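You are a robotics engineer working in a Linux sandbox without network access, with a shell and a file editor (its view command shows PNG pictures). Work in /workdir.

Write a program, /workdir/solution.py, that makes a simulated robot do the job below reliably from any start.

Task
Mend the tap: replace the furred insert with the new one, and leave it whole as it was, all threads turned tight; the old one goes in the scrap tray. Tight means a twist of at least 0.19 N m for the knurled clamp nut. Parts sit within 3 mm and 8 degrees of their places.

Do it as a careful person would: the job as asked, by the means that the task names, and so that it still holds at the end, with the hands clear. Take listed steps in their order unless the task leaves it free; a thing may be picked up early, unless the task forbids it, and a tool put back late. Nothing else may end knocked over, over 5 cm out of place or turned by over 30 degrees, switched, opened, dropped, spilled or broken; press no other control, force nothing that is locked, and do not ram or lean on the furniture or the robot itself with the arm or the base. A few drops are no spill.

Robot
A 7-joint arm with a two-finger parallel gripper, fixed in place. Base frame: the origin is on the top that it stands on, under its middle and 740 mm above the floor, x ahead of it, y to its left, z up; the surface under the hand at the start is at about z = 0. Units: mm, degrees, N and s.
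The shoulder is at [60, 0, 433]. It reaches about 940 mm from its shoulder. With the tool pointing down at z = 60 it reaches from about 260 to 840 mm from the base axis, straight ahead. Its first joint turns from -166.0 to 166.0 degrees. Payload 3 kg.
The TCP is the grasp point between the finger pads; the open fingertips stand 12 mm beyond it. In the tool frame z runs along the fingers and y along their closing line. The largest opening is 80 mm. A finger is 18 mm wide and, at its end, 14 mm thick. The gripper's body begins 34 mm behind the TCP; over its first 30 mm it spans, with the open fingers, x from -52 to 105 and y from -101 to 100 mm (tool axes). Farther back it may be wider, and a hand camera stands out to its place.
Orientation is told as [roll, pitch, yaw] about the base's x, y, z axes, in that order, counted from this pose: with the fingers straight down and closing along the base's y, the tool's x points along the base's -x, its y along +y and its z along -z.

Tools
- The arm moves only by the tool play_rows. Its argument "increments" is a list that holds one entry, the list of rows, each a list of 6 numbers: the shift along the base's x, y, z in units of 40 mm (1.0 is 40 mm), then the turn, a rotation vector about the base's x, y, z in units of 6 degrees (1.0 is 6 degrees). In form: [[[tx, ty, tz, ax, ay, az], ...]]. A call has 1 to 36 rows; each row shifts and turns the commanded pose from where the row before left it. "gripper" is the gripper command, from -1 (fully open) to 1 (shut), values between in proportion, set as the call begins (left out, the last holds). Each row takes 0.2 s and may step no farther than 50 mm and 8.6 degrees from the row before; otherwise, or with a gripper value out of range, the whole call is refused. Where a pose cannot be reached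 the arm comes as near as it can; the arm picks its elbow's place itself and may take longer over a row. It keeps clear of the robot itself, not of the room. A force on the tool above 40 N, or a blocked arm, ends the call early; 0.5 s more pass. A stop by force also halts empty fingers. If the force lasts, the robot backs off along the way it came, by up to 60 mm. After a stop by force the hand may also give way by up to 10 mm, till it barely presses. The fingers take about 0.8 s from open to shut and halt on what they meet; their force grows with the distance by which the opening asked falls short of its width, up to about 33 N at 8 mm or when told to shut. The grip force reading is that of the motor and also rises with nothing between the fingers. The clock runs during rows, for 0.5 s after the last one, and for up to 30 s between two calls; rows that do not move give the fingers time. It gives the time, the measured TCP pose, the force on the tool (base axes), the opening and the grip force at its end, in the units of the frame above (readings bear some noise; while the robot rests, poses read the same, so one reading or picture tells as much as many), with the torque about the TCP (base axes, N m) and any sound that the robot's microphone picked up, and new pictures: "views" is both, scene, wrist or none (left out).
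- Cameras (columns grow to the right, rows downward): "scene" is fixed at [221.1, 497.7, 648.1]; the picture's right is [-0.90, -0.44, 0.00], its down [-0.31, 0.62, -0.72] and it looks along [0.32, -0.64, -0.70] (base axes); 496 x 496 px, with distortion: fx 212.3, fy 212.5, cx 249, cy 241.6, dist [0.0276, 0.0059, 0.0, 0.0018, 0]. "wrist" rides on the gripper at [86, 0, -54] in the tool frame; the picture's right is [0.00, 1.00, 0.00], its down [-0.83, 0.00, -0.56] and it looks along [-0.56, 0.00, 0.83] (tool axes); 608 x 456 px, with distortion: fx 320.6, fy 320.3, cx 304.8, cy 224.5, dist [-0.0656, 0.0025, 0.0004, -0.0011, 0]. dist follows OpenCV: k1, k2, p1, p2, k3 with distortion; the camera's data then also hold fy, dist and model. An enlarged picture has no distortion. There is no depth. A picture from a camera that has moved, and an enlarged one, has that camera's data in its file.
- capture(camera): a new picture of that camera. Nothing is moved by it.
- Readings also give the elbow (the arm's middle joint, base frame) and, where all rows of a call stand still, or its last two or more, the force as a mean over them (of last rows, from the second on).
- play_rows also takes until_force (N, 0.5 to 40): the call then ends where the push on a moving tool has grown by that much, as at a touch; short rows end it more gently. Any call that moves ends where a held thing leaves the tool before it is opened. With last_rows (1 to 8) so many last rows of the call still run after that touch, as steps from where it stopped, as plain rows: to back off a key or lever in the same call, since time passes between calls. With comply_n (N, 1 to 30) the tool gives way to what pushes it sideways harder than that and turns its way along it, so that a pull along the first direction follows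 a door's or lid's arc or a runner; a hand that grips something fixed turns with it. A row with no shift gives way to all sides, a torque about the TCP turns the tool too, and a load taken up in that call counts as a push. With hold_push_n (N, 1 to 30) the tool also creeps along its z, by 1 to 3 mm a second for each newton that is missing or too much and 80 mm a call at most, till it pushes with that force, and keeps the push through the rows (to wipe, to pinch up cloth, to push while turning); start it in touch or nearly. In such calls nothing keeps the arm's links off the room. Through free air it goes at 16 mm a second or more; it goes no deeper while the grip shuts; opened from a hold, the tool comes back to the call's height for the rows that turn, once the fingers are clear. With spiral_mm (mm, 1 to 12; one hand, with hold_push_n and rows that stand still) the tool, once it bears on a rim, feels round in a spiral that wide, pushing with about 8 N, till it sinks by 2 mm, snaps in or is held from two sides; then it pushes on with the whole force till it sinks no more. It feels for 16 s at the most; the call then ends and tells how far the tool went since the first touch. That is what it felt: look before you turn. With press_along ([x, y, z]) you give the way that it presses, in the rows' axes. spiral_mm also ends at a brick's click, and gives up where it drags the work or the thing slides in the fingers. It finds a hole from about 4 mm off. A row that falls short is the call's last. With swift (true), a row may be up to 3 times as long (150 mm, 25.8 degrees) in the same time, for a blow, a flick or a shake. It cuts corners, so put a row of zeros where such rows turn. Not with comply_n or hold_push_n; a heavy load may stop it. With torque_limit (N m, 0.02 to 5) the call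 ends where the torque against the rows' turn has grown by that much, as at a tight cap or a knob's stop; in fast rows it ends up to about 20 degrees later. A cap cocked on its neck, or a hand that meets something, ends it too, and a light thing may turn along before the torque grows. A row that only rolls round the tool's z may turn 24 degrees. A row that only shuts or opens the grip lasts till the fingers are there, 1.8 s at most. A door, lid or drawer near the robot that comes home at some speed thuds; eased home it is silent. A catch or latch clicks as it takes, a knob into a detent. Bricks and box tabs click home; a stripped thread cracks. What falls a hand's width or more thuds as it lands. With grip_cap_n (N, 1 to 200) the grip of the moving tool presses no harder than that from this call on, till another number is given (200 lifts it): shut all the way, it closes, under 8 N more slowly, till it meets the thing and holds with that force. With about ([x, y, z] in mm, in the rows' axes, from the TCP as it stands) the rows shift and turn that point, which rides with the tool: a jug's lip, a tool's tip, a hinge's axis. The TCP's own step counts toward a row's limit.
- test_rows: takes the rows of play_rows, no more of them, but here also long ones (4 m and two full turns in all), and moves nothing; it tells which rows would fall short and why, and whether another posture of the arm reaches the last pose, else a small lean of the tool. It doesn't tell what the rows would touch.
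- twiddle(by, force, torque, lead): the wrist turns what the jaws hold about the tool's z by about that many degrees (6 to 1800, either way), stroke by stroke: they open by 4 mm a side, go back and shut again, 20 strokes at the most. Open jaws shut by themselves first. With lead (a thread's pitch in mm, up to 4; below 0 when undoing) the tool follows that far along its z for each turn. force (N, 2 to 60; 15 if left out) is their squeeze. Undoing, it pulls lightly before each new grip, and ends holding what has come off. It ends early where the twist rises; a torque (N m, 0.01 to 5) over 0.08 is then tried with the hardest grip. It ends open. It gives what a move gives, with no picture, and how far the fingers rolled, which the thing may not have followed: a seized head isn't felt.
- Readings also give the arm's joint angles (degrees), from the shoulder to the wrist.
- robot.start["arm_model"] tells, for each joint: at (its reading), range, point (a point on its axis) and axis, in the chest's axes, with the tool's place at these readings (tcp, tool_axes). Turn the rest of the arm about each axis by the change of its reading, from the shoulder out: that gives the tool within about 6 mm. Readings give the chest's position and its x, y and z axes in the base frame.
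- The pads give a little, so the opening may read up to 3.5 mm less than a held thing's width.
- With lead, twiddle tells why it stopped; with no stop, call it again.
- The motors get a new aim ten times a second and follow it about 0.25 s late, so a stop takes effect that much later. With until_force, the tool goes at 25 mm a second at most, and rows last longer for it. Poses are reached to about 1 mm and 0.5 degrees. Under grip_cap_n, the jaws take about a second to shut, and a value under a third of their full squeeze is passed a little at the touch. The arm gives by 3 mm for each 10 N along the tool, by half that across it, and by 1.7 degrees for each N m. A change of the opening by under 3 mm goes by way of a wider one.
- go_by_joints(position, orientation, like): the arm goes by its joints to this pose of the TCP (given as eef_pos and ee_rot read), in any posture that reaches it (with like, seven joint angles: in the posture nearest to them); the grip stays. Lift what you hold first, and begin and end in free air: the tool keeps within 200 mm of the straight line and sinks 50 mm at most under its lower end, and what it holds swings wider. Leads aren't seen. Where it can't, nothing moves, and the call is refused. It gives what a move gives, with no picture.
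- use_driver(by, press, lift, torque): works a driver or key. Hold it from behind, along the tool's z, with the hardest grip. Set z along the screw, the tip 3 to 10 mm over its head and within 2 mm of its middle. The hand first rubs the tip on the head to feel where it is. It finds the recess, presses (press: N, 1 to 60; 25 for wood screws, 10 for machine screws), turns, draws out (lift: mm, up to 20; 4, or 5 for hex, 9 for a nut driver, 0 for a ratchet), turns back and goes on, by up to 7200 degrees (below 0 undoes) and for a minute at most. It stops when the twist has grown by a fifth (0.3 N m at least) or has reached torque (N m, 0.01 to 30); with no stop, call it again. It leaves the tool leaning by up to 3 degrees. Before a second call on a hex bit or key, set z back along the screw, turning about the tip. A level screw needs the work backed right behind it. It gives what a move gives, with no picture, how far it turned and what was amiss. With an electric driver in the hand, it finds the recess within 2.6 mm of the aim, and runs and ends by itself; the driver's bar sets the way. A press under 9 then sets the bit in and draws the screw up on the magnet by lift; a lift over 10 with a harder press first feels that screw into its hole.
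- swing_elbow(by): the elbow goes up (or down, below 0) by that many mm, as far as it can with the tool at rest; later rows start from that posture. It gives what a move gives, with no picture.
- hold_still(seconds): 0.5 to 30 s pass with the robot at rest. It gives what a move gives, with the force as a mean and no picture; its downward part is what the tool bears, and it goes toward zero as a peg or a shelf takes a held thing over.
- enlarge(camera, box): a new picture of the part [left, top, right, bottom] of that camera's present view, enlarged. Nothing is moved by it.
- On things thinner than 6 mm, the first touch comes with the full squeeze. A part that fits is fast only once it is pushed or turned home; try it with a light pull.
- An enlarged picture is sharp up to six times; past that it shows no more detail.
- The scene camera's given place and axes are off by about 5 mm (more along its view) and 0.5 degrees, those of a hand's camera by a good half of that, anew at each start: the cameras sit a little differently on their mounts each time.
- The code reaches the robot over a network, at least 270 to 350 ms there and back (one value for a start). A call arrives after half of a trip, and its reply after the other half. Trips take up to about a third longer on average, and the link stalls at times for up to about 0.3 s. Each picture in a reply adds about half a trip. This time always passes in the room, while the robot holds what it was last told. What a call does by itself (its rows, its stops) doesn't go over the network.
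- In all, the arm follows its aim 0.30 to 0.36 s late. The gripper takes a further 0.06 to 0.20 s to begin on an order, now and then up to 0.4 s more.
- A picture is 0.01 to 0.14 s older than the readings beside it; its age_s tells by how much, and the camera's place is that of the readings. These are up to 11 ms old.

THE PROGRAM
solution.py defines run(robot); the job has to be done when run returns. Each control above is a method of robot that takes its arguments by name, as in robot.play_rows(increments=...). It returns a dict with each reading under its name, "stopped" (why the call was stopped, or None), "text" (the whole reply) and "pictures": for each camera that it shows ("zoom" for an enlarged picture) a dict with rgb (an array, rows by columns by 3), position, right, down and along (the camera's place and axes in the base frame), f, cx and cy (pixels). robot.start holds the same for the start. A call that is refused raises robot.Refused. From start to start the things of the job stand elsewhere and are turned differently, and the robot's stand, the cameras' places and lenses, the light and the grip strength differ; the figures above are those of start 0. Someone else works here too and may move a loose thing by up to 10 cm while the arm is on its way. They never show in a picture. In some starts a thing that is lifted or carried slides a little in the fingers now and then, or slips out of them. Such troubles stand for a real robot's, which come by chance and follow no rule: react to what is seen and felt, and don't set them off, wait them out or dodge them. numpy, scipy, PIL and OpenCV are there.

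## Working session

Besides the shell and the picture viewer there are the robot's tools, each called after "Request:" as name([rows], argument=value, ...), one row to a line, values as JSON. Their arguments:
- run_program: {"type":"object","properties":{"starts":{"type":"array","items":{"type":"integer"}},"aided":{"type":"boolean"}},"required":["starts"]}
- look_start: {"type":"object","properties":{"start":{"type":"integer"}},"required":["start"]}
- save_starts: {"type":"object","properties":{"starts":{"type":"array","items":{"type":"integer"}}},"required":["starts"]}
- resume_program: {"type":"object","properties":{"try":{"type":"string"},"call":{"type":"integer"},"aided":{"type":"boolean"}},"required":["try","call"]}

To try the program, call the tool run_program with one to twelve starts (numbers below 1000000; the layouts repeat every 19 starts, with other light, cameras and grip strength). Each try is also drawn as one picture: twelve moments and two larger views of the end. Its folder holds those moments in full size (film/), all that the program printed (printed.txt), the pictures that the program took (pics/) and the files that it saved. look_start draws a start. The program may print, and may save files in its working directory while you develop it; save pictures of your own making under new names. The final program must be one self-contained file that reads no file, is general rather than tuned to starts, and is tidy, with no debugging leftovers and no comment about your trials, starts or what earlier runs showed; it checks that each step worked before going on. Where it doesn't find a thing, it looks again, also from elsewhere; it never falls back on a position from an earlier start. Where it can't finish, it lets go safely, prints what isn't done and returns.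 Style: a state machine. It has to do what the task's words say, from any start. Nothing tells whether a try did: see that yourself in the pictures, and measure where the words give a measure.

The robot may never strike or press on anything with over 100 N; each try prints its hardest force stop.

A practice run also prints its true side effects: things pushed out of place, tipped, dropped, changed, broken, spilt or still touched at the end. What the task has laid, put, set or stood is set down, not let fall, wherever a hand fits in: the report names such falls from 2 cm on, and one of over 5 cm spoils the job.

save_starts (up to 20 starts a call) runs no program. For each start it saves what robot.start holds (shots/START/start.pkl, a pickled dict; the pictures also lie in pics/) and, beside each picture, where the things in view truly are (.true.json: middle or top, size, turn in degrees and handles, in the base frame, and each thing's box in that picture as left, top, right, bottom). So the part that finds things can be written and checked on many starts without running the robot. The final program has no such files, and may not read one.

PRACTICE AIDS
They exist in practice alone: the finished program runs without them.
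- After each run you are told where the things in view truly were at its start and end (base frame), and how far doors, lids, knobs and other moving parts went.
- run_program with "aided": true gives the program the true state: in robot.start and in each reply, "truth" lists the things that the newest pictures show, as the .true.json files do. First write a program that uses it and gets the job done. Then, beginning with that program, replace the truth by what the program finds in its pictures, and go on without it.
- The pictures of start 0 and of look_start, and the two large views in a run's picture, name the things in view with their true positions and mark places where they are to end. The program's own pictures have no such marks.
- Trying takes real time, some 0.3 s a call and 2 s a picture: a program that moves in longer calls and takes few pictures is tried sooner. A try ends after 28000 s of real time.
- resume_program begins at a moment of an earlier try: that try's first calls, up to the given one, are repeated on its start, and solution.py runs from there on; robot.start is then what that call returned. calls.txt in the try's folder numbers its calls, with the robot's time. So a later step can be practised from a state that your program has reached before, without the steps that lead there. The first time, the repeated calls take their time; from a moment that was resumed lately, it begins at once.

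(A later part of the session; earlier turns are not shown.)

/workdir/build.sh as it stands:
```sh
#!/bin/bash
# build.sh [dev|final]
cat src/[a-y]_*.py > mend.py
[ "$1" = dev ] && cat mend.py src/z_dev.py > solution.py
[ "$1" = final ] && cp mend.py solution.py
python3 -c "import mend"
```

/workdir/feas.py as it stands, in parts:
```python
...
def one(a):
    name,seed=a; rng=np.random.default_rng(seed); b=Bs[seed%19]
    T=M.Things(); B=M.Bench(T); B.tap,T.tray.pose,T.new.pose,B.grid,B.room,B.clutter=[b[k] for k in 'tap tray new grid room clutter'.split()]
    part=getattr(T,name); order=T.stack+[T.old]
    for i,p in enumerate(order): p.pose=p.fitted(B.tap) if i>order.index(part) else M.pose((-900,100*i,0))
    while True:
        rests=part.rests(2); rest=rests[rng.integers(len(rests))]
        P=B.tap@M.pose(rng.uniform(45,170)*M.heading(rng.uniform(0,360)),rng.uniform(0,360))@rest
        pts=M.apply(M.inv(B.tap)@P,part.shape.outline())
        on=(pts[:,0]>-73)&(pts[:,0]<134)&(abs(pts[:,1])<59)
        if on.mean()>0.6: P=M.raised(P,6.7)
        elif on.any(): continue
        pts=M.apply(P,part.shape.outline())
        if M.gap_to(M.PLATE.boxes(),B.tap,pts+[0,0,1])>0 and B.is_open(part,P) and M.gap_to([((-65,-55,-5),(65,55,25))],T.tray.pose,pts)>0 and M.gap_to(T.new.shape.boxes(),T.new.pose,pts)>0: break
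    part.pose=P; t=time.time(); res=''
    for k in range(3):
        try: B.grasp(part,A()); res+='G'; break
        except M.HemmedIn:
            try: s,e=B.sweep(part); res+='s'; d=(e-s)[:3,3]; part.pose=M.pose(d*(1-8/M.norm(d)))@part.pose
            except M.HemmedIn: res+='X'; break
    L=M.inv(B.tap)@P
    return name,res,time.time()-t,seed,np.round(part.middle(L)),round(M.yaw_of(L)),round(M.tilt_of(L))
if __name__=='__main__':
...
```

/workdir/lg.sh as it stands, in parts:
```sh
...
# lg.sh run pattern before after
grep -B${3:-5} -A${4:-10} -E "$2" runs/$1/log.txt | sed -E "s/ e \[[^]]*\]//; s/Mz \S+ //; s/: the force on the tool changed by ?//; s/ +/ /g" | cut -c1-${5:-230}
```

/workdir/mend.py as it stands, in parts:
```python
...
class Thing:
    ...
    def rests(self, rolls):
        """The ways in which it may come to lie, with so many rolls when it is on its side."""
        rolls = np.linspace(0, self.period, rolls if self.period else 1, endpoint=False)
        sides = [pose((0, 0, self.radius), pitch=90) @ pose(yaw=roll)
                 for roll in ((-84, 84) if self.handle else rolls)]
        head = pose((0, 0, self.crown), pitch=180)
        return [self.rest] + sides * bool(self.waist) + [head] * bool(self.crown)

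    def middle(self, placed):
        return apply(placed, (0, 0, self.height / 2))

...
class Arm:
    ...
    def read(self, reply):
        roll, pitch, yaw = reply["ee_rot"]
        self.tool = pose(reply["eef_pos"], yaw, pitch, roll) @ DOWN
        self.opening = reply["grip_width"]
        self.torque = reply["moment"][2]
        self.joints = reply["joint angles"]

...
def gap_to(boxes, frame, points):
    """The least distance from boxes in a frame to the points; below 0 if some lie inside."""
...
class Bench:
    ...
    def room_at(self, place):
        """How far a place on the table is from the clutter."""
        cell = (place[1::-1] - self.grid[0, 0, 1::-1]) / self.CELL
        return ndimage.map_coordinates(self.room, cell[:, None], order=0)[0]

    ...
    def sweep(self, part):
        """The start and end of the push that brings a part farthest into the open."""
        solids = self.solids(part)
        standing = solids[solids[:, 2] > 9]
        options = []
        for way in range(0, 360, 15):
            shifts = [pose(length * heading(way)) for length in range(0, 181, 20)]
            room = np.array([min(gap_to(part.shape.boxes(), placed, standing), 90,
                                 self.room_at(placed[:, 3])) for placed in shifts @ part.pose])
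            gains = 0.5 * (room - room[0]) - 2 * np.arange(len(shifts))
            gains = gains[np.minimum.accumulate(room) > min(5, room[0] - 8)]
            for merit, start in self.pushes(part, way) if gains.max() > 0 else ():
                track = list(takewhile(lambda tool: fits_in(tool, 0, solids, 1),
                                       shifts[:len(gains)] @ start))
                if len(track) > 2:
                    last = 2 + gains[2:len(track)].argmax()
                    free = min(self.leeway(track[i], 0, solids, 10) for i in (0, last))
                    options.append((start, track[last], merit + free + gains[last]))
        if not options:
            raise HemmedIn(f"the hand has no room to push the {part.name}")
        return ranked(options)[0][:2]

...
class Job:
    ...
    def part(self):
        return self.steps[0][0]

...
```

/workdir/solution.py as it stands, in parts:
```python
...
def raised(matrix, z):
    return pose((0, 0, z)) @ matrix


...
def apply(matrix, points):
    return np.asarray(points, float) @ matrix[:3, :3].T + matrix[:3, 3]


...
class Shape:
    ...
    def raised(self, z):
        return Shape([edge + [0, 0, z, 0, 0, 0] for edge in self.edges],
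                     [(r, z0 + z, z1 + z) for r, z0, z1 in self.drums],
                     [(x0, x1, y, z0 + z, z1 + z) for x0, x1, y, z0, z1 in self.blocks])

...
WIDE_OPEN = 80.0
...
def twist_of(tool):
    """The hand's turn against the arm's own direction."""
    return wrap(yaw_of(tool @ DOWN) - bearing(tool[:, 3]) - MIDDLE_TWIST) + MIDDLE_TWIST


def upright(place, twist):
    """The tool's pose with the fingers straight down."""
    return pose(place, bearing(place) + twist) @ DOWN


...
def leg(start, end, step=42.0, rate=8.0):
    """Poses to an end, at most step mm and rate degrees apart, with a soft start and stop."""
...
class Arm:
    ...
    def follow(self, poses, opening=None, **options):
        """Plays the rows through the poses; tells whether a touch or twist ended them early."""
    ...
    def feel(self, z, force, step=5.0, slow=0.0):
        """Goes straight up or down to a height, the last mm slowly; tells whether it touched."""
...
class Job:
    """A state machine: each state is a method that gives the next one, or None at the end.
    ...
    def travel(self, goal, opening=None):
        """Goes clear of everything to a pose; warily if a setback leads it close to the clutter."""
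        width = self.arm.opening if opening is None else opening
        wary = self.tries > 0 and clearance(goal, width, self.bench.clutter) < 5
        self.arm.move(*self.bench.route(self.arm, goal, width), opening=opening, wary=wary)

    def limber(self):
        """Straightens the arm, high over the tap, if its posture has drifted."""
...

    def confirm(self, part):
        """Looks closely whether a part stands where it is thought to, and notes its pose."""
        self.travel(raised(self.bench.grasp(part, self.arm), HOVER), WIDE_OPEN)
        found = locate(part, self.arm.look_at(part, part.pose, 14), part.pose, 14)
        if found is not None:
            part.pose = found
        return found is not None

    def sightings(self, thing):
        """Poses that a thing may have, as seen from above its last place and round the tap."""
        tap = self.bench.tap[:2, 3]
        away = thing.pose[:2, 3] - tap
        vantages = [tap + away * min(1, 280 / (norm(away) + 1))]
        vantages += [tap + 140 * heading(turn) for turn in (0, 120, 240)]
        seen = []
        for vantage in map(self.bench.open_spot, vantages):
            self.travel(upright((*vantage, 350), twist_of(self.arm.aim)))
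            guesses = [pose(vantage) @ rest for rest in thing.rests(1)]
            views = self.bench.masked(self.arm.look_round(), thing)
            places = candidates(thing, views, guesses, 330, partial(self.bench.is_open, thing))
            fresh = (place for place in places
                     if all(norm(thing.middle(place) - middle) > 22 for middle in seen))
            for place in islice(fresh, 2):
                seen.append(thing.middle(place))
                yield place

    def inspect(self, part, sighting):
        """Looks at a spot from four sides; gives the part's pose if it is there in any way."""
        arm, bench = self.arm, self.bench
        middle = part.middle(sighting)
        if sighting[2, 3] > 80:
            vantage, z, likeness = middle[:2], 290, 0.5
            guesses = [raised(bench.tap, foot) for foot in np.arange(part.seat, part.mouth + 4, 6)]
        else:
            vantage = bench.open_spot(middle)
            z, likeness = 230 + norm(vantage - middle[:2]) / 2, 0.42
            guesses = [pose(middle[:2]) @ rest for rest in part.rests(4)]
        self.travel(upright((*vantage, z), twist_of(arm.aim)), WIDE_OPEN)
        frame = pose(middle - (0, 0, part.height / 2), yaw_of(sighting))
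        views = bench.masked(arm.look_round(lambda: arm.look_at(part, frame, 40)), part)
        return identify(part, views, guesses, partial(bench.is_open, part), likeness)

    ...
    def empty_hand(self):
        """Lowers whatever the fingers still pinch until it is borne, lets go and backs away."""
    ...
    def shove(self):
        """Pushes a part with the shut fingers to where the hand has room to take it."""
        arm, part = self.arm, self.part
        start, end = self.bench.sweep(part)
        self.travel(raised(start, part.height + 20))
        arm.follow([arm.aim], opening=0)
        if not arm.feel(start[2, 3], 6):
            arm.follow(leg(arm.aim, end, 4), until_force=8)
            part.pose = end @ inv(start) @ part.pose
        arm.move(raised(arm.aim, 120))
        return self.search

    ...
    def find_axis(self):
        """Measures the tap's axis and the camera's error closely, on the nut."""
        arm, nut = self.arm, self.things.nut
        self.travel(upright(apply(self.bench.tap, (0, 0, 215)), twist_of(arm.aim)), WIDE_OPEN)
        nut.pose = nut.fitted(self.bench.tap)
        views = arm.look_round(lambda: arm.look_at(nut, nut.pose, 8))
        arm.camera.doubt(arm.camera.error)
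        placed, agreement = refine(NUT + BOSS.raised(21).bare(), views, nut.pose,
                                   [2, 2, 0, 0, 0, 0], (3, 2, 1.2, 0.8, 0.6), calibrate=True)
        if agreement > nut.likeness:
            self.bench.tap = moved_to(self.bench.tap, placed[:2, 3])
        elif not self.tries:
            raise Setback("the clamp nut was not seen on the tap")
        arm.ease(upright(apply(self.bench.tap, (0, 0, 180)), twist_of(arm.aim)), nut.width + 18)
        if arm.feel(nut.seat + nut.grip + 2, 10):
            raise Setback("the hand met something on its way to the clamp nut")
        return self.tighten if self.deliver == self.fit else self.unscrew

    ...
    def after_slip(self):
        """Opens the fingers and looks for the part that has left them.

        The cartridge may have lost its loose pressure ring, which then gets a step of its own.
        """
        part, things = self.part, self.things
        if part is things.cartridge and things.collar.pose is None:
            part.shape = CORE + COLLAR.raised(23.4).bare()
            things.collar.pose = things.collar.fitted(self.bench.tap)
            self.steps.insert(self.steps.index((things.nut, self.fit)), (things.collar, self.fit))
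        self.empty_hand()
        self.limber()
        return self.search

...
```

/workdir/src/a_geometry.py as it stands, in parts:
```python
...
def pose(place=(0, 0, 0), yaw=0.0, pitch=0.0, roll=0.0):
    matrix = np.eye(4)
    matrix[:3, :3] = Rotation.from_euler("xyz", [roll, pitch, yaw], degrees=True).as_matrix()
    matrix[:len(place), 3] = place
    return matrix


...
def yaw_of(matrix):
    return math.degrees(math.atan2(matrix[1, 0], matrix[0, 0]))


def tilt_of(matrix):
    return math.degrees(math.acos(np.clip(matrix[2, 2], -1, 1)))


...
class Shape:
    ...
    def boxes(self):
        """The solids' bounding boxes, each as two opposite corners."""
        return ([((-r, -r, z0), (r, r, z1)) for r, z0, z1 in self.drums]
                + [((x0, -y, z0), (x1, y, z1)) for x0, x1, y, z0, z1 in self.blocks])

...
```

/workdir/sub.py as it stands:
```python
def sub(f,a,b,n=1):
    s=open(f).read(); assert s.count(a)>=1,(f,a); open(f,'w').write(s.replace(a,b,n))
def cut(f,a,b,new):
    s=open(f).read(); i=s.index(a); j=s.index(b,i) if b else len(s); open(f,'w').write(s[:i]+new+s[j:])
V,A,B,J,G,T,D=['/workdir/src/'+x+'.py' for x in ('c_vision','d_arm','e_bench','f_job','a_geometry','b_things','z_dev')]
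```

```bash
cd /workdir; python3 - <<'E'
import re
s=open('feas.py').read()
s=s.replace("return name,res,time.time()-t,seed,np.round(part.middle(L)),round(M.yaw_of(L)),round(M.tilt_of(L))","f=lambda p: np.round((M.inv(B.tap)@p)[:2,3])\n    return name,res,time.time()-t,seed,np.round(part.middle(L)),round(M.yaw_of(L)),round(M.tilt_of(L)),'end',f(part.pose),'r %.0f room %.0f'%(M.norm(part.pose[:2,3]-(60,0)),B.room_at(part.pose[:,3])),'tray',f(T.tray.pose),'new',f(T.new.pose)")
s=s.replace("rests=part.rests(2);","rests=part.rests(2) if name!='ring' else [part.rest];")
open('feas.py','w').write(s)
E
python3 - <<'E'
import feas
for a in [('lever',32),('lever',50),('shroud',1),('cartridge',4),('cartridge',32),('cartridge',50),('cartridge',53),('old',2),('old',8),('old',21),('old',26),('old',33),('old',38)]:
    r=feas.one(a); print(r[0],r[1],*r[3:])
E
```

```text
lever X 32 [-149.   49.   19.] -156 90 end [-144.   37.] r 780 room 248 tray [310.  29.] new [218. -74.]
lever X 50 [-143.  -44.   12.] 170 180 end [-143.  -44.] r 721 room 383 tray [310.  31.] new [162. -69.]
shroud sX 1 [132. 118.  28.] -18 90 end [129. 113.] r 506 room 74 tray [ 273. -172.] new [ 114. -188.]
cartridge X 4 [-119.  -63.   18.] -35 90 end [-148.  -42.] r 726 room 385 tray [ 142. -140.] new [ 308. -187.]
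cartridge sX 32 [-99. 114.  18.] -154 90 end [-100.  109.] r 754 room 175 tray [310.  29.] new [218. -74.]
cartridge sX 50 [26. 92. 18.] 85 90 end [-162.   95.] r 758 room 356 tray [310.  31.] new [162. -69.]
cartridge sX 53 [-33. 103.  18.] 66 90 end [-111.  143.] r 658 room 280 tray [311.  31.] new [166. -98.]
old sX 2 [ -11. -106.   18.] 68 90 end [ -24. -150.] r 539 room 307 tray [310.  30.] new [ 236. -155.]
old X 8 [-67. 139.  18.] 14 90 end [-70. 153.] r 784 room 235 tray [310.  30.] new [186. -33.]
old sX 21 [ -18. -109.   18.] 32 90 end [ -58. -133.] r 571 room 302 tray [310.  30.] new [ 236. -155.]
old X 26 [-149.  -54.   18.] -132 90 end [-140.  -44.] r 670 room 359 tray [311.  30.] new [ -23. -137.]
old sX 33 [-75.  78.  18.] -88 90 end [-83. 123.] r 451 room 257 tray [310.  34.] new [ 107. -142.]
old sss 38 [164.  28.  18.] -59 90 end [164.  75.] r 602 room 35 tray [ 205. -178.] new [258.  22.]
```

```bash
cd /workdir; python3 - <<'E'
from sub import *
sub(B,'''            room = np.array([min(gap_to(part.shape.boxes(), placed, standing), 90,
                                 self.room_at(placed[:, 3])) for placed in shifts @ part.pose])
''','''            room = np.array([min(gap_to(part.shape.boxes(), placed, standing),
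                                 2 * self.room_at(placed[:, 3]),
                                 2 * (270 - abs(norm(placed[:2, 3]) - 560)))
                             for placed in shifts @ part.pose])
''')
E
./build.sh dev;  time OMP_NUM_THREADS=1 python3 feas.py 57 lever ring shroud nut cartridge old
```

```text
lever {'sG': 19, 'ssG': 4, 'G': 32, 'X': 1, 'sss': 1} max t 4.3
ring {'G': 49, 'X': 7, 'sG': 1} max t 2.4
shroud {'G': 54, 'sG': 3} max t 1.4
nut {'G': 51, 'sG': 5, 'sss': 1} max t 2.5
cartridge {'sG': 14, 'G': 37, 'sX': 2, 'ssG': 1, 'X': 1, 'sss': 2} max t 3.9
old {'sG': 17, 'G': 32, 'sX': 1, 'ssG': 5, 'sss': 1, 'X': 1} max t 3.3
lever X 32 [-149.   49.   19.] -156 90 end [-144.   37.] r 780 room 248 tray [310.  29.] new [218. -74.]
lever sss 36 [ 64. -51.  25.] 55 90 end [ -1. -47.] r 580 room 267 tray [ 215. -111.] new [  13. -115.]
ring X 2 [-46. -33.  11.] -98 0 end [-46. -33.] r 558 room 204 tray [310.  30.] new [ 236. -155.]
ring X 8 [86. -7. 11.] 115 0 end [86. -7.] r 575 room 259 tray [310.  30.] new [186. -33.]
ring X 10 [-63.  -5.  11.] 49 0 end [-63.  -5.] r 654 room 191 tray [310.  29.] new [  23. -150.]
ring X 12 [ 72. -25.  11.] 68 0 end [ 72. -25.] r 508 room 202 tray [310.  31.] new [162. -69.]
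ring X 25 [65.  0. 11.] 78 0 end [65.  0.] r 514 room 112 tray [311.  29.] new [ 192. -160.]
ring X 29 [-51.  -2.  11.] -173 0 end [-51.  -2.] r 644 room 182 tray [310.  29.] new [  23. -150.]
ring X 32 [-58. -29.  11.] 136 0 end [-58. -29.] r 684 room 239 tray [310.  29.] new [218. -74.]
nut sss 38 [171.  16.  24.] -59 90 end [156.  74.] r 593 room 36 tray [ 205. -178.] new [258.  22.]
cartridge sX 9 [ 71. -30.  25.] 29 90 end [37. 30.] r 498 room 112 tray [311.  32.] new [ 255. -166.]
cartridge X 26 [59. -4. 25.] -13 90 end [68. 31.] r 460 room 216 tray [311.  30.] new [ -23. -137.]
cartridge sss 32 [-99. 114.  18.] -154 90 end [-25. 191.] r 715 room 85 tray [310.  29.] new [218. -74.]
cartridge sss 38 [175.   9.  18.] -59 90 end [-52. 290.] r 439 room 164 tray [ 205. -178.] new [258.  22.]
cartridge sX 52 [83. -1. 25.] 143 90 end [ 81. -14.] r 527 room 256 tray [310.  34.] new [ 107. -142.]
old sX 11 [ 57. -28.  21.] 25 0 end [80. -5.] r 537 room 117 tray [311.  30.] new [185. -55.]
old sss 38 [164.  28.  18.] -59 90 end [156.  74.] r 593 room 36 tray [ 205. -178.] new [258.  22.]
old X 43 [58. -6. 24.] 32 90 end [50.  6.] r 587 room 121 tray [311.  30.] new [-6. 96.]
real	1m28.790s
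user	2m54.823s
sys	0m0.108s
```

```bash
cd /workdir; python3 - <<'E'
from sub import *
sub(J,'''        self.travel(raised(start, part.height + 20))
        arm.follow([arm.aim], opening=0)
        if not arm.feel(start[2, 3], 6):
            arm.follow(leg(arm.aim, end, 4), until_force=8)
            part.pose = end @ inv(start) @ part.pose
''','''        self.travel(raised(start, 170))
        arm.follow([arm.aim], opening=0)
        if not arm.follow(leg(arm.aim, start, 5), until_force=6):
            arm.follow(leg(arm.aim, end, 4), until_force=8)
            part.pose = pose((arm.tool - start)[:2, 3]) @ part.pose
''')
sub(J,'''    def confirm(self, part):''','''    def hover(self, place, z, opening=None):
        """Brings the upright hand over a place, with the arm in its plain posture."""
        self.limber()
        self.travel(upright((*place[:2], z), twist_of(self.arm.aim)), opening)

    def confirm(self, part):''')
sub(J,"self.travel(upright((*vantage, 350), twist_of(self.arm.aim)))","self.hover(vantage, 350)")
sub(J,"self.travel(upright((*vantage, z), twist_of(arm.aim)), WIDE_OPEN)","self.hover(vantage, z, WIDE_OPEN)")
sub(J,"self.travel(upright(apply(self.bench.tap, (0, 0, 215)), twist_of(arm.aim)), WIDE_OPEN)","self.hover(self.bench.tap[:, 3], 215, WIDE_OPEN)")
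sub(J,'''        self.empty_hand()
        self.limber()
''','''        self.empty_hand()
''')
E
./build.sh dev; cat hook.py >> solution.py; cat > hook3.py <<'E'

_PLAN = {('heat stop ring','park'):'high', ('shroud','park'):'high', ('clamp nut','park'):'high', ('cartridge','park'):'high', ('furred insert','scrap'):'high', ('new insert','fit'):'high'}
_adv = Job.advance
def _a(self):
    if self.part is self.things.new: print('ALL RECOVERED'); return self.finish
    return _adv(self)
Job.advance = _a
MOST_TRIES = 7
E
cat hook3.py >> solution.py; python3 -c "import ast;ast.parse(open('solution.py').read())"
```

```text
(no output)
```

Request:
run_program(starts=[0,1,2,3,4,5,6,7,8,9,10,11], aided=true)

```text
start 0: the program ran to its end; ended at 902 s after 414 calls; force stops 0; side effects: none; picture: runs/045_start0/film.png
truly, at the start (base frame, mm): new insert middle [592.0, 452.0, 14.0], turned -59.0 degrees; tap shroud middle [426.0, 253.0, 121.0], turned 45.0 degrees; heat stop ring middle [425.0, 253.0, 160.0], turned 45.0 degrees; tap lever middle [452.0, 279.0, 176.0], turned 45.0 degrees; scrap tray top [695.0, 272.0, 4.0], turned -80.0 degrees; leaflet middle [484.0, 585.0, 133.0], turned 37.0 degrees
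truly, at the end (base frame, mm): new insert middle [592.0, 452.0, 14.0], turned -59.0 degrees; tap cartridge middle [426.0, 253.0, 146.0], turned 45.0 degrees; pressure ring middle [426.0, 253.0, 138.0], turned 45.0 degrees; tap shroud middle [282.0, 259.0, 33.0], turned -33.0 degrees; heat stop ring middle [340.0, 152.0, 4.0], turned -76.0 degrees; tap lever middle [508.0, 97.0, 11.0], turned -17.0 degrees; knurled clamp nut middle [253.0, 370.0, 28.0], turned 4.0 degrees; furred insert middle [426.0, 253.0, 102.0], turned 45.0 degrees; scrap tray top [695.0, 272.0, 4.0], turned -80.0 degrees; leaflet middle [472.0, 620.0, 133.0], turned 28.0 degrees
DROP high heat stop ring 96
Setback: practice
DROP high shroud 121
Setback: practice
DROP high clamp nut 51
Setback: practice
Setback: the hand met something on its way to the clamp nut
Setback: the hand met something on its way to the clamp nut
Setback: the hand has no room at the clamp nut
Not done: take off the clamp nut; take off the cartridge; scrap the furred insert; fit the new insert; fit the cartridge; fit the clamp nut; fit the shroud; fit the heat stop ring; fit the lever
end 902.1 calls 414 left 9

start 1: the program ran to its end; ended at 679 s after 319 calls; force stops 0; side effects: none; picture: runs/045_start1/film.png
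truly, at the start (base frame, mm): new insert middle [435.0, -280.0, 14.0], turned 18.0 degrees; tap shroud middle [383.0, -494.0, 121.0], turned 135.0 degrees; heat stop ring middle [383.0, -494.0, 160.0], turned 135.0 degrees; tap lever middle [357.0, -467.0, 176.0], turned 135.0 degrees; scrap tray top [309.0, -179.0, 4.0], turned -122.0 degrees
truly, at the end (base frame, mm): new insert middle [435.0, -280.0, 14.0], turned 18.0 degrees; tap cartridge middle [384.0, -493.0, 146.0], turned 135.0 degrees; tap shroud middle [372.0, -639.0, 27.0], turned -174.0 degrees; heat stop ring middle [179.0, -399.0, 4.0], turned 47.0 degrees; tap lever middle [484.0, -380.0, 11.0], turned 137.0 degrees; knurled clamp nut middle [383.0, -494.0, 117.0], turned 135.0 degrees; scrap tray top [309.0, -178.0, 4.0], turned -122.0 degrees; leaflet middle [29.0, -546.0, 133.0], turned 122.0 degrees
DROP high heat stop ring 82
Setback: practice
Setback: the hand has no room at the heat stop ring
DROP high shroud 93
Setback: practice
Setback: the hand has no room at the shroud
Setback: the hand has no room at the shroud
Setback: the hand has no room at the shroud
Not done: take off the shroud; take off the clamp nut; take off the cartridge; scrap the furred insert; fit the new insert; fit the cartridge; fit the clamp nut; fit the shroud; fit the heat stop ring; fit the lever
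end 678.4 calls 319 left 10

start 2: the program ran to its end; ended at 1331 s after 659 calls; force stops 0; side effects: none; picture: runs/045_start2/film.png
truly, at the start (base frame, mm): new insert middle [335.0, 77.0, 14.0], turned -111.0 degrees; tap shroud middle [570.0, -78.0, 121.0], turned 180.0 degrees; heat stop ring middle [570.0, -78.0, 160.0], turned -180.0 degrees; tap lever middle [533.0, -78.0, 176.0], turned 180.0 degrees; scrap tray top [260.0, -108.0, 4.0], turned 180.0 degrees
truly, at the end (base frame, mm): new insert middle [335.0, 77.0, 14.0], turned -111.0 degrees; tap cartridge middle [486.0, 122.0, 18.0], turned 127.0 degrees; pressure ring middle [491.0, 126.0, 18.0], turned 127.0 degrees; tap shroud middle [650.0, 61.0, 33.0], turned 23.0 degrees; heat stop ring middle [545.0, 77.0, 4.0], turned -156.0 degrees; tap lever middle [738.0, -95.0, 11.0], turned -36.0 degrees; knurled clamp nut middle [575.0, 167.0, 28.0], turned -11.0 degrees; furred insert middle [570.0, -78.0, 102.0], turned -180.0 degrees; scrap tray top [260.0, -108.0, 4.0], turned 180.0 degrees
DROP high heat stop ring 42
Setback: practice
DROP high shroud 73
Setback: practice
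DROP high clamp nut 80
Setback: practice
DROP high cartridge 123
Setback: practice
Not done: take off the cartridge; scrap the furred insert; fit the new insert; fit the cartridge; fit the pressure ring; fit the clamp nut; fit the shroud; fit the heat stop ring; fit the lever
end 1330.4 calls 659 left 9

start 3: the program ran to its end; ended at 950 s after 455 calls; force stops 0; side effects: none; picture: runs/045_start3/film.png
truly, at the start (base frame, mm): new insert middle [653.0, 414.0, 14.0], turned 62.0 degrees; tap shroud middle [355.0, 324.0, 121.0], turned 45.0 degrees; tap lever middle [381.0, 350.0, 176.0], turned 45.0 degrees; scrap tray top [553.0, 564.0, 4.0], turned 45.0 degrees
truly, at the end (base frame, mm): new insert middle [653.0, 414.0, 14.0], turned 62.0 degrees; tap cartridge middle [130.0, 365.0, 18.0], turned 148.0 degrees; pressure ring middle [245.0, 171.0, 4.0], turned -118.0 degrees; tap shroud middle [240.0, 434.0, 33.0], turned -67.0 degrees; heat stop ring middle [211.0, 314.0, 4.0], turned -87.0 degrees; tap lever middle [472.0, 192.0, 11.0], turned -2.0 degrees; knurled clamp nut middle [510.0, 314.0, 28.0], turned 36.0 degrees; furred insert middle [355.0, 323.0, 102.0], turned 45.0 degrees; scrap tray top [553.0, 564.0, 4.0], turned 45.0 degrees
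DROP high heat stop ring 98
Setback: practice
DROP high shroud 120
Setback: practice
DROP high clamp nut 111
Setback: practice
DROP high cartridge 83
Setback: practice
Not done: take off the cartridge; scrap the furred insert; fit the new insert; fit the cartridge; fit the pressure ring; fit the clamp nut; fit the shroud; fit the heat stop ring; fit the lever
end 950.0 calls 455 left 9

start 4: the program ran to its end; ended at 469 s after 257 calls; force stops 0; side effects: none; picture: runs/045_start4/film.png
truly, at the start (base frame, mm): new insert middle [332.0, -108.0, 14.0], turned -124.0 degrees; tap shroud middle [419.0, -458.0, 121.0], turned 135.0 degrees; tap lever middle [393.0, -432.0, 176.0], turned 135.0 degrees; scrap tray top [419.0, -254.0, 4.0], turned 82.0 degrees
truly, at the end (base frame, mm): new insert middle [332.0, -108.0, 14.0], turned -124.0 degrees; tap cartridge middle [419.0, -458.0, 146.0], turned 135.0 degrees; tap shroud middle [419.0, -458.0, 121.0], turned 135.0 degrees; heat stop ring middle [358.0, -421.0, 12.0], turned -22.0 degrees; tap lever middle [374.0, -619.0, 11.0], turned -121.0 degrees; scrap tray top [419.0, -254.0, 4.0], turned 82.0 degrees; scrap tray middle [419.0, -254.0, 13.0], turned 82.0 degrees
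DROP high heat stop ring 66
Setback: practice
Setback: the hand met something on its way to the heat stop ring
Setback: the hand has no room at the heat stop ring
Setback: the hand has no room at the heat stop ring
Setback: the heat stop ring was not found
Not done: take off the heat stop ring; take off the shroud; take off the clamp nut; take off the cartridge; scrap the furred insert; fit the new insert; fit the cartridge; fit the clamp nut; fit the shroud; fit the heat stop ring; fit the lever
end 468.8 calls 257 left 11

start 5: the program ran to its end; ended at 1831 s after 939 calls; force stops 6, the hardest at 47 N; side effects: none; picture: runs/045_start5/film.png
truly, at the start (base frame, mm): new insert middle [71.0, 600.0, 14.0], turned 70.0 degrees; tap shroud middle [143.0, 536.0, 121.0], turned 45.0 degrees; heat stop ring middle [143.0, 536.0, 160.0], turned 45.0 degrees; tap lever middle [169.0, 562.0, 176.0], turned 45.0 degrees; scrap tray top [341.0, 776.0, 4.0], turned 45.0 degrees
truly, at the end (base frame, mm): new insert middle [71.0, 600.0, 14.0], turned 70.0 degrees; tap cartridge middle [-191.0, 800.0, 18.0], turned 154.0 degrees; tap shroud middle [437.0, 548.0, 33.0], turned -115.0 degrees; heat stop ring middle [238.0, 451.0, 4.0], turned 71.0 degrees; tap lever middle [69.0, 376.0, 11.0], turned -157.0 degrees; knurled clamp nut middle [-32.0, 451.0, 28.0], turned 168.0 degrees; furred insert middle [143.0, 536.0, 102.0], turned 45.0 degrees; scrap tray top [341.0, 776.0, 4.0], turned 45.0 degrees
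DROP high heat stop ring 51
Setback: practice
Setback: the hand has no room at the heat stop ring
Setback: stopped in row 22: the force on the tool passed its limit at 40 N (the readings are from after the stop); the commanded pose is now the measured one
DROP high shroud 49
Setback: practice
DROP high clamp nut 54
Setback: practice
DROP high cartridge 97
Setback: practice
Setback: stopped in row 12: the force on the tool passed its limit at 43 N (the readings are from after the stop); the commanded pose is now the measured one
Setback: stopped in row 11: the force on the tool passed its limit at 47 N (the readings are from after the stop); the commanded pose is now the measured one
Setback: stopped in row 12: the force on the tool passed its limit at 40 N (the readings are from after the stop); the commanded pose is now the measured one
Setback: stopped in row 11: the force on the tool passed its limit at 40 N (the readings are from after the stop); the commanded pose is now the measured one
Setback: stopped in row 11: the force on the tool passed its limit at 40 N (the readings are from after the stop); the commanded pose is now the measured one
Setback: the cartridge was not found
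Not done: take off the cartridge; scrap the furred insert; fit the new insert; fit the cartridge; fit the pressure ring; fit the clamp nut; fit the shroud; fit the heat stop ring; fit the lever
end 1830.5 calls 939 left 9

start 6: the program ran to its end; ended at 368 s after 192 calls; force stops 0; side effects: none; picture: runs/045_start6/film.png
truly, at the start (base frame, mm): new insert middle [431.0, -175.0, 14.0], turned 51.0 degrees; tap shroud middle [454.0, -423.0, 121.0], turned 135.0 degrees; heat stop ring middle [454.0, -423.0, 160.0], turned 135.0 degrees; tap lever middle [428.0, -397.0, 176.0], turned 135.0 degrees; scrap tray top [214.0, -225.0, 4.0], turned 135.0 degrees; leaflet middle [85.0, -428.0, 133.0], turned 154.0 degrees
truly, at the end (base frame, mm): new insert middle [431.0, -175.0, 14.0], turned 51.0 degrees; tap cartridge middle [454.0, -423.0, 146.0], turned 135.0 degrees; tap shroud middle [455.0, -423.0, 121.0], turned 135.0 degrees; heat stop ring middle [526.0, -482.0, 4.0], turned 135.0 degrees; tap lever middle [518.0, -279.0, 11.0], turned 148.0 degrees; scrap tray top [214.0, -225.0, 4.0], turned 135.0 degrees
DROP high heat stop ring 94
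Setback: practice
Setback: the hand met something on its way to the heat stop ring
Setback: the hand met something on its way to the heat stop ring
Setback: the hand met something on its way to the heat stop ring
Setback: the hand met something on its way to the heat stop ring
Setback: the hand met something on its way to the heat stop ring
Setback: the hand met something on its way to the heat stop ring
Not done: take off the heat stop ring; take off the shroud; take off the clamp nut; take off the cartridge; scrap the furred insert; fit the new insert; fit the cartridge; fit the clamp nut; fit the shroud; fit the heat stop ring; fit the lever
end 368.1 calls 192 left 11

start 7: the program ran to its end; ended at 919 s after 447 calls; force stops 0; side effects: none; picture: runs/045_start7/film.png
truly, at the start (base frame, mm): new insert middle [343.0, 496.0, 14.0], turned -122.0 degrees; tap shroud middle [423.0, 383.0, 121.0], turned -135.0 degrees; heat stop ring middle [423.0, 383.0, 160.0], turned -135.0 degrees; tap lever middle [397.0, 357.0, 176.0], turned -135.0 degrees; scrap tray top [225.0, 143.0, 4.0], turned -135.0 degrees; leaflet middle [454.0, -43.0, 133.0], turned -140.0 degrees
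truly, at the end (base frame, mm): new insert middle [343.0, 496.0, 14.0], turned -122.0 degrees; tap cartridge middle [423.0, 383.0, 146.0], turned -134.0 degrees; pressure ring middle [423.0, 383.0, 138.0], turned -134.0 degrees; tap shroud middle [607.0, 418.0, 33.0], turned -79.0 degrees; heat stop ring middle [748.0, 67.0, 4.0], turned -161.0 degrees; tap lever middle [502.0, 244.0, 11.0], turned -62.0 degrees; knurled clamp nut middle [233.0, 359.0, 24.0], turned 89.0 degrees; furred insert middle [423.0, 383.0, 102.0], turned -135.0 degrees; scrap tray top [225.0, 143.0, 4.0], turned -135.0 degrees; scrap tray middle [225.0, 143.0, 13.0], turned -135.0 degrees
DROP high heat stop ring 119
Setback: practice
DROP high shroud 114
Setback: practice
Setback: the hand has no room at the shroud
DROP high clamp nut 50
Setback: practice
Setback: the hand has no room at the clamp nut
Not done: take off the clamp nut; take off the cartridge; scrap the furred insert; fit the new insert; fit the cartridge; fit the clamp nut; fit the shroud; fit the heat stop ring; fit the lever
end 918.7 calls 447 left 9

start 8: the program ran to its end; ended at 791 s after 451 calls; force stops 0; side effects: none; picture: runs/045_start8/film.png
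truly, at the start (base frame, mm): new insert middle [244.0, 434.0, 14.0], turned 134.0 degrees; tap shroud middle [278.0, 620.0, 121.0], turned -90.0 degrees; heat stop ring middle [278.0, 620.0, 160.0], turned -90.0 degrees; tap lever middle [278.0, 583.0, 176.0], turned -90.0 degrees; scrap tray top [308.0, 310.0, 4.0], turned -90.0 degrees
truly, at the end (base frame, mm): new insert middle [244.0, 434.0, 14.0], turned 134.0 degrees; tap cartridge middle [278.0, 620.0, 146.0], turned -90.0 degrees; pressure ring middle [278.0, 620.0, 138.0], turned -90.0 degrees; tap shroud middle [149.0, 580.0, 33.0], turned -50.0 degrees; tap lever middle [441.0, 611.0, 11.0], turned 1.0 degrees; knurled clamp nut middle [547.0, 778.0, 24.0], turned 106.0 degrees; furred insert middle [278.0, 620.0, 102.0], turned -90.0 degrees; scrap tray top [308.0, 310.0, 4.0], turned -90.0 degrees; scrap tray middle [308.0, 310.0, 13.0], turned -90.0 degrees; leaflet middle [546.0, 257.0, 133.0], turned -110.0 degrees
DROP high heat stop ring 67
Setback: practice
DROP high shroud 110
Setback: practice
DROP high clamp nut 44
Setback: practice
Setback: the clamp nut was not found
Setback: the clamp nut was not found
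Not done: take off the clamp nut; take off the cartridge; scrap the furred insert; fit the new insert; fit the cartridge; fit the clamp nut; fit the shroud; fit the heat stop ring; fit the lever
end 790.7 calls 451 left 9

start 9: the program ran to its end; ended at 754 s after 341 calls; force stops 0; side effects: none; picture: runs/045_start9/film.png
truly, at the start (base frame, mm): new insert middle [581.0, 458.0, 14.0], turned 153.0 degrees; tap shroud middle [284.0, 395.0, 121.0], turned 45.0 degrees; tap lever middle [310.0, 421.0, 176.0], turned 45.0 degrees; scrap tray top [482.0, 635.0, 4.0], turned 45.0 degrees
truly, at the end (base frame, mm): new insert middle [581.0, 458.0, 14.0], turned 153.0 degrees; tap cartridge middle [284.0, 394.0, 146.0], turned 45.0 degrees; tap shroud middle [162.0, 314.0, 33.0], turned -111.0 degrees; tap lever middle [430.0, 301.0, 11.0], turned 11.0 degrees; knurled clamp nut middle [284.0, 395.0, 117.0], turned 45.0 degrees; scrap tray top [482.0, 635.0, 4.0], turned 45.0 degrees
DROP high heat stop ring 67
Setback: practice
Setback: the hand met something on its way
Setback: the hand met something on its way
Setback: the hand met something on its way to the heat stop ring
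Setback: the hand met something on its way to the heat stop ring
DROP high shroud 49
Setback: practice
Setback: a pose was out of reach
Setback: a pose was out of reach
Setback: a pose was out of reach
Setback: a pose was out of reach
Setback: stopped in row 3: the arm was blocked; the commanded pose is now the measured one
Setback: a pose was out of reach
Not done: take off the shroud; take off the clamp nut; take off the cartridge; scrap the furred insert; fit the new insert; fit the cartridge; fit the clamp nut; fit the shroud; fit the heat stop ring; fit the lever
end 754.0 calls 341 left 10

start 10: the program ran to its end; ended at 555 s after 293 calls; force stops 0; side effects: none; picture: runs/045_start10/film.png
truly, at the start (base frame, mm): new insert middle [512.0, 261.0, 14.0], turned -48.0 degrees; tap shroud middle [635.0, 171.0, 121.0], turned -135.0 degrees; heat stop ring middle [635.0, 171.0, 160.0], turned -135.0 degrees; tap lever middle [609.0, 145.0, 176.0], turned -135.0 degrees; scrap tray top [437.0, -69.0, 4.0], turned -135.0 degrees
truly, at the end (base frame, mm): new insert middle [512.0, 261.0, 14.0], turned -48.0 degrees; tap cartridge middle [635.0, 171.0, 146.0], turned -135.0 degrees; tap shroud middle [684.0, 238.0, 35.0], turned 89.0 degrees; heat stop ring middle [445.0, 190.0, 4.0], turned -33.0 degrees; tap lever middle [608.0, 322.0, 11.0], turned -149.0 degrees; knurled clamp nut middle [635.0, 171.0, 117.0], turned -135.0 degrees; scrap tray top [437.0, -69.0, 4.0], turned -135.0 degrees; scrap tray middle [437.0, -69.0, 13.0], turned -135.0 degrees; leaflet middle [662.0, -193.0, 133.0], turned -121.0 degrees
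DROP high heat stop ring 89
Setback: practice
DROP high shroud 43
Setback: practice
Setback: the hand has no room at the shroud
Setback: the shroud was not found
Not done: take off the shroud; take off the clamp nut; take off the cartridge; scrap the furred insert; fit the new insert; fit the cartridge; fit the clamp nut; fit the shroud; fit the heat stop ring; fit the lever
end 554.4 calls 293 left 10

start 11: the program ran to its end; ended at 741 s after 403 calls; force stops 0; side effects: none; picture: runs/045_start11/film.png
truly, at the start (base frame, mm): new insert middle [312.0, 557.0, 14.0], turned 147.0 degrees; tap shroud middle [143.0, 465.0, 121.0], turned 45.0 degrees; tap lever middle [169.0, 491.0, 176.0], turned 45.0 degrees; scrap tray top [341.0, 706.0, 4.0], turned 45.0 degrees
truly, at the end (base frame, mm): new insert middle [312.0, 557.0, 14.0], turned 147.0 degrees; tap cartridge middle [142.0, 465.0, 146.0], turned 45.0 degrees; pressure ring middle [142.0, 465.0, 138.0], turned 45.0 degrees; tap shroud middle [191.0, 533.0, 105.0], turned 45.0 degrees; heat stop ring middle [42.0, 381.0, 4.0], turned 63.0 degrees; tap lever middle [318.0, 405.0, 11.0], turned 15.0 degrees; knurled clamp nut middle [143.0, 465.0, 117.0], turned 45.0 degrees; scrap tray top [341.0, 706.0, 4.0], turned 45.0 degrees; leaflet middle [105.0, 719.0, 133.0], turned 45.0 degrees
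Setback: the lever slipped from the fingers
DROP high heat stop ring 95
Setback: practice
DROP high shroud 83
Setback: practice
Setback: the shroud was not found
Setback: the shroud was not found
Not done: take off the shroud; take off the clamp nut; take off the cartridge; scrap the furred insert; fit the new insert; fit the cartridge; fit the clamp nut; fit the shroud; fit the heat stop ring; fit the lever
end 741.0 calls 403 left 10
```

```bash
cd /workdir; for f in runs/0[2-4]*_start*/log.txt; do grep -H -B3 -E "^!! Slipped the" $f | sed -E 's/ e \[[^]]*\]//; s/ F \[.*Mz \S+//; s/ f \S+ j.*( STOP.{0,60})/\1/; s/ f \S+ j [-0-9 ]*//; s/runs\///; s/\/log.txt//; s/ +/ /g' | cut -c1-190 | tail -n +2; done | grep -v '^--' | head -90
```

```text
024_start46-== lift clamp nut tries 0
024_start46-109 n19 {'until_f': 15} t 243.8 p [277.6, 620.0, 197.9] r [0.1, -0.1, -119.3] w 0.0 STOP stopped in row 10: the held thing left the tool; t 
024_start46:!! Slipped the clamp nut slipped from the fingers
024_start49-== fit cartridge tries 0
024_start49-177 n10 t 380.7 p [157.4, 376.1, 178.7] r [0.1, 0.1, 125.4] w 0.0 STOP stopped in row 8: the held thing left the tool; th ['heard: thud']
024_start49:!! Slipped the cartridge slipped from the fingers
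024_start55-== fit cartridge tries 0
024_start55-176 n13 t 363.4 p [279.7, -301.3, 179.2] r [0.0, 0.1, -12.0] w 0.0 STOP stopped in row 8: the held thing left the tool; th 
024_start55:!! Slipped the cartridge slipped from the fingers
024_start55-196 n1 {'gripper': 1.0} t 402.3 p [256.0, -260.4, 46.2] r [-0.1, 0.0, -11.8] w 23.5 f 37.1 j7 -122.5 
024_start55-== lift cartridge tries 1
024_start55-197 n7 {'until_f': 15} t 404.7 p [255.9, -262.2, 72.0] r [-0.1, 0.0, -11.8] w 13.3 f 37.3 j7 -114.8 
024_start55:!! Slipped the cartridge slipped from the fingers
030_start50-== lift shroud tries 0
030_start50-68 n22 {'until_f': 15} t 148.1 p [419.4, -456.9, 177.5] r [0.0, 0.0, -0.1] w 13.1 STOP stopped in row 10: the force on the tool changed b 
030_start50:!! Slipped the shroud slipped from the fingers
030_start50-186 n6 {'until_f': 15} t 403.0 p [408.4, -266.2, 48.7] r [0.3, 0.0, 7.2] w 33.8
030_start50-== fit new insert tries 0
030_start50-187 n16 t 407.2 p [417.6, -447.1, 139.0] r [0.3, -0.2, 70.3] w 0.0 STOP stopped in row 16: the held thing left the tool; t ['heard: thud']
030_start50:!! Slipped the new insert slipped from the fingers
030_start68-== fit clamp nut tries 0
030_start68-196 n29 t 412.0 p [203.8, 366.6, 255.7] r [0.1, 0.0, 179.5] w 0.0 STOP stopped in row 20: the held thing left the tool; t ['heard: thud']
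030_start68:!! Slipped the clamp nut slipped from the fingers
030_start68-259 n6 {'until_f': 15} t 553.5 p [-76.9, 411.0, 87.6] r [-0.2, -0.1, 150.8] w 54.7
030_start68-== fit shroud tries 0
030_start68-260 n21 t 556.1 p [-75.8, 410.1, 258.9] r [-0.4, 0.0, 150.9] w 0.0 STOP stopped in row 9: the held thing left the tool; th 
030_start68:!! Slipped the shroud slipped from the fingers
033_start72-== park heat stop ring tries 0
033_start72-54 n22 t 111.2 p [591.1, 76.6, 92.0] r [0.3, -0.1, 135.0] w 0.1 STOP stopped in row 22: the held thing left the tool; t ['heard: thud']
033_start72:!! Slipped the heat stop ring slipped from the fingers
033_start76-== park lever tries 2
033_start76-48 n8 t 107.0 p [497.9, 114.1, 86.9] r [0.0, 3.7, 24.2] w 0.0 STOP stopped in row 8: the held thing left the tool; th 
033_start76:!! Slipped the lever slipped from the fingers
033_start76-226 n1 {'gripper': 1.0} t 483.7 p [460.9, 92.9, 56.3] r [0.0, -0.2, 60.2] w 48.0
033_start76-== lift clamp nut tries 0
033_start76-227 n7 {'until_f': 15} t 486.8 p [460.8, 92.9, 81.3] r [0.0, -0.2, 60.2] w 0.1 STOP stopped in row 7: the held thing left the tool; th 
033_start76:!! Slipped the clamp nut slipped from the fingers
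033_start79-== lift shroud tries 0
033_start79-68 n22 {'until_f': 15} t 143.8 p [355.1, 324.0, 183.8] r [0.2, 0.0, 90.2] w 13.2 STOP stopped in row 11: the force on the tool changed b 
033_start79:!! Slipped the shroud slipped from the fingers
034_start0-== lift shroud tries 0
034_start0-68 n22 {'until_f': 15} t 136.2 p [425.3, 253.8, 201.4] r [-0.3, 0.0, 75.5] w 0.0 STOP stopped in row 13: the held thing left the tool; t 
034_start0:!! Slipped the shroud slipped from the fingers
035_start3-== park lever tries 0
035_start3-38 n17 t 80.2 p [434.2, 193.5, 86.0] r [-0.1, 3.7, -2.7] w 0.0 STOP stopped in row 17: the held thing left the tool; t 
035_start3:!! Slipped the lever slipped from the fingers
038_start86-== park lever tries 0
038_start86-38 n15 t 77.3 p [634.8, 257.2, 215.3] r [-0.2, -1.7, 38.2] w 0.0 STOP stopped in row 8: the held thing left the tool; th 
038_start86:!! Slipped the lever slipped from the fingers
038_start86-107 n22 {'until_f': 15} t 238.1 p [635.4, 172.3, 255.2] r [0.1, -0.1, 60.2] w 54.3
038_start86-== park shroud tries 0
038_start86-109 n17 t 243.9 p [611.4, 417.1, 134.4] r [0.0, 0.0, 67.1] w 0.1 STOP stopped in row 17: the held thing left the tool; t ['heard: thud']
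038_start86:!! Slipped the shroud slipped from the fingers
038_start86-391 n1 {'grip_ca': 200, 'gripper': 1.0} t 832.2 p [563.7, 431.2, 61.8] r [0.0, 0.2, 85.6] w 54.6
038_start86-== lift shroud tries 0
038_start86-392 n6 {'until_f': 15} t 835.1 p [565.1, 430.2, 88.3] r [-0.1, 0.2, 85.6] w 0.1 STOP stopped in row 6: the held thing left the tool; th 
038_start86:!! Slipped the shroud slipped from the fingers
038_start90-== park lever tries 0
038_start90-38 n16 t 79.6 p [460.5, 109.6, 218.1] r [-0.2, 1.9, 17.5] w 0.0 STOP stopped in row 8: the held thing left the tool; th ['heard: thud']
038_start90:!! Slipped the lever slipped from the fingers
041_start0-== regrasp lever tries 9
041_start0-118 n4 t 280.6 p [519.8, 79.7, 231.0] r [-0.2, 37.9, -17.6] w 0.3 STOP stopped in row 4: the held thing left the tool; th 
041_start0:!! Slipped the lever slipped from the fingers
041_start0-144 n1 {'grip_ca': 2, 'gripper': 1.0} t 340.1 p [372.9, 123.7, 12.8] r [0.2, -0.1, -17.9] w 18.1
041_start0-== dangle lever tries 10
041_start0-145 n29 {'until_f': 10} t 346.1 p [374.1, 124.1, 126.0] r [0.1, -0.1, -18.0] w 10.5 STOP stopped in row 26: the held thing left the tool; t 
041_start0:!! Slipped the lever slipped from the fingers
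041_start10-== park lever tries 7
041_start10-117 n19 t 308.1 p [484.4, 325.0, 153.8] r [-0.3, -38.1, 102.0] w 0.1 STOP stopped in row 19: the held thing left the tool; t ['heard: thud']
041_start10:!! Slipped the lever slipped from the fingers
041_start10:!! Slipped the lever slipped from the fingers
041_start4-== park lever tries 12
041_start4-150 n24 t 402.4 p [571.4, -301.4, 144.4] r [-17.8, -8.3, 82.6] w 0.3 STOP stopped in row 12: the held thing left the tool; t ['heard: thud']
041_start4:!! Slipped the lever slipped from the fingers
041_start4-151 n36 {'until_f': 5} t 410.6 p [569.6, -302.2, 39.4] r [-17.9, -8.4, 82.6] w 0.3
041_start4:!! Slipped the lever slipped from the fingers
043_start3-== park lever tries 6
043_start3-108 n13 t 261.3 p [228.1, 261.5, 144.2] r [40.4, 17.9, 34.4] w 0.0
043_start3:!! Slipped the lever slipped from the fingers
043_start3:!! Slipped the lever slipped from the fingers
043_start3-== give_up lever tries 7
043_start3-== lift lever tries 7
043_start3-109 n6 {'until_f': 15} t 262.3 p [227.9, 261.4, 144.3] r [40.4, 17.9, 34.5] w 0.0 STOP stopped in row 2: the held thing left the tool; th 
043_start3:!! Slipped the lever slipped from the fingers
043_start3-110 n36 {'until_f': 5} t 270.5 p [227.3, 260.8, 40.3] r [40.5, 17.9, 34.5] w 0.0
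043_start3:!! Slipped the lever slipped from the fingers
044_start3-== park lever tries 7
044_start3-128 n24 t 274.6 p [270.2, 293.7, 176.4] r [-1.8, 8.0, 79.1] w 0.1 STOP stopped in row 12: the held thing left the tool; t ['hardest press of base, trunk or arm so far: 44 N', 'sto
044_start3:!! Slipped the lever slipped from the fingers
044_start3-129 n36 {'until_f': 5} t 280.1 p [269.8, 294.5, 117.1] r [-1.8, 8.0, 79.7] w 0.1 STOP stopped in row 23: the force on the tool changed b ['hardest press of base, trunk or arm so f
```

```bash
cd /workdir; cat > tl.sh <<'E'
#!/bin/bash
# tl.sh run partname [n]: timeline after the last drop
awk -v p="== after_slip $2" 'index($0,p){f=1} f' runs/$1/log.txt | grep -E "^==|^!!|identify|HANG|LETGO|grasp pose|locate" | sed -E 's/guess \([^)]*\) //; s/\[(0\.[0-9]*)[0-9, .]*\]/\1/; s/ +/ /g'"; s/$2 //" | cut -c1-140 | grep -vE "^== (look|lift|back_off|search|grasp|park)" | head -${3:-30}
E
chmod +x tl.sh; echo == 2; ./tl.sh 045_start2 cartridge 24; echo == 3; ./tl.sh 045_start3 cartridge 24; echo == 7; ./tl.sh 045_start7 "clamp nut" 24;
```

```text
== 2
== after_slip tries 1
 identify -> (409.3 -82.6 18.0 y-103.0 t90.0) 0.8 TRUE [375.0, -75.0, 18.0] y78.0 t90
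 grasp pose (364.5 -72.2 25.0 y-13.0 t0.0) twist 0 room 18
== regrasp tries 1
 identify -> (515.4 143.8 18.0 y-54.8 t90.0) 0.76 TRUE [487.0, 123.0, 18.0] y126.0 t90
 grasp pose (477.8 117.3 25.0 y35.2 t0.0) twist 19 room 24
== regrasp tries 2
 identify -> (514.8 142.7 18.0 y-55.5 t90.0) 0.74 TRUE [486.0, 123.0, 18.0] y125.0 t90
 grasp pose (476.9 116.6 25.0 y34.5 t0.0) twist 19 room 24
== regrasp tries 3
 identify -> (513.5 142.9 18.0 y-54.6 t90.0) 0.75 TRUE [485.0, 122.0, 18.0] y126.0 t90
 grasp pose (476.0 116.2 25.0 y35.4 t0.0) twist 20 room 25
== regrasp tries 4
 identify -> (514.2 141.6 18.0 y-54.6 t90.0) 0.76 TRUE [486.0, 121.0, 18.0] y126.0 t90
 grasp pose (476.7 114.9 25.0 y35.4 t0.0) twist 20 room 24
== regrasp tries 5
 identify -> (513.1 143.3 18.0 y-53.0 t90.0) 0.76 TRUE [485.0, 122.0, 18.0] y128.0 t90
 grasp pose (476.4 115.7 25.0 y37.0 t0.0) twist 21 room 24
== regrasp tries 6
== give_up tries 7
== finish tries 7
== 3
== after_slip tries 1
 identify -> None 0.13 TRUE [268.0, 198.0, 18.0] y-47.0 t90
 identify -> (292.0 222.9 18.0 y-132.5 t90.0) 0.7 TRUE [268.0, 198.0, 18.0] y-47.0 t90
 grasp pose (260.9 189.0 25.0 y47.5 t0.0) twist 4 room 52
== regrasp tries 1
 identify -> (155.4 388.2 18.0 y-122.2 t90.0) 0.7 TRUE [137.0, 359.0, 18.0] y-33.0 t90
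 grasp pose (130.8 349.2 25.0 y57.8 t0.0) twist -21 room 27
== regrasp tries 2
 identify -> (157.9 387.3 18.0 y-32.7 t90.0) 0.67 TRUE [139.0, 358.0, 18.0] y-33.0 t90
 grasp pose (133.1 348.6 25.0 y57.3 t0.0) twist -21 room 26
== regrasp tries 3
 identify -> (151.1 390.8 18.0 y-121.3 t90.0) 0.69 TRUE [133.0, 362.0, 18.0] y-32.0 t90
 grasp pose (127.2 351.5 25.0 y58.7 t0.0) twist -20 room 30
== regrasp tries 4
 identify -> (155.2 389.1 18.0 y-30.9 t90.0) 0.68 TRUE [137.0, 360.0, 18.0] y-31.0 t90
 grasp pose (131.6 349.6 25.0 y59.1 t0.0) twist -19 room 27
== regrasp tries 5
 identify -> (156.3 388.8 18.0 y-31.2 t90.0) 0.72 TRUE [138.0, 359.0, 18.0] y-31.0 t90
 grasp pose (132.4 349.5 25.0 y58.8 t0.0) twist -19 room 27
== regrasp tries 6
== give_up tries 7
== finish tries 7
== 7
== after_slip tries 1
 identify -> None 0.31 TRUE [525.0, 564.0, 28.0] y-70.0 t180
 identify -> (524.5 564.6 55.5 y180.0 t180.0) 0.89 TRUE [525.0, 564.0, 28.0] y-70.0 t180
 grasp pose (521.3 564.6 47.2 y0.0 t27.0) twist -51 room 31
== regrasp tries 1
 identify -> (195.3 363.6 24.0 y-27.4 t90.0) 0.73 TRUE [220.0, 350.0, 24.0] y63.0 t90
!! HemmedIn the hand has no room at the clamp nut
== shove tries 3
 identify -> (126.2 344.2 24.0 y18.6 t90.0) 0.7 TRUE [153.0, 353.0, 24.0] y108.0 t90
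 grasp pose (160.3 355.7 31.0 y18.6 t0.0) twist -56 room 66
== regrasp tries 3
 identify -> (204.6 359.0 24.0 y-0.6 t90.0) 0.72 TRUE [232.0, 358.0, 24.0] y89.0 t90
 grasp pose (240.6 358.6 31.0 y-0.6 t0.0) twist -64 room 35
== regrasp tries 4
 identify -> (204.3 359.2 24.0 y-0.5 t90.0) 0.73 TRUE [232.0, 358.0, 24.0] y89.0 t90
 grasp pose (240.3 358.9 31.0 y-0.5 t0.0) twist -64 room 35
== regrasp tries 5
 identify -> (204.4 358.9 24.0 y-0.4 t90.0) 0.71 TRUE [232.0, 358.0, 24.0] y89.0 t90
 grasp pose (240.4 358.7 31.0 y-0.4 t0.0) twist -64 room 35
== regrasp tries 6
== give_up tries 7
== finish tries 7
```

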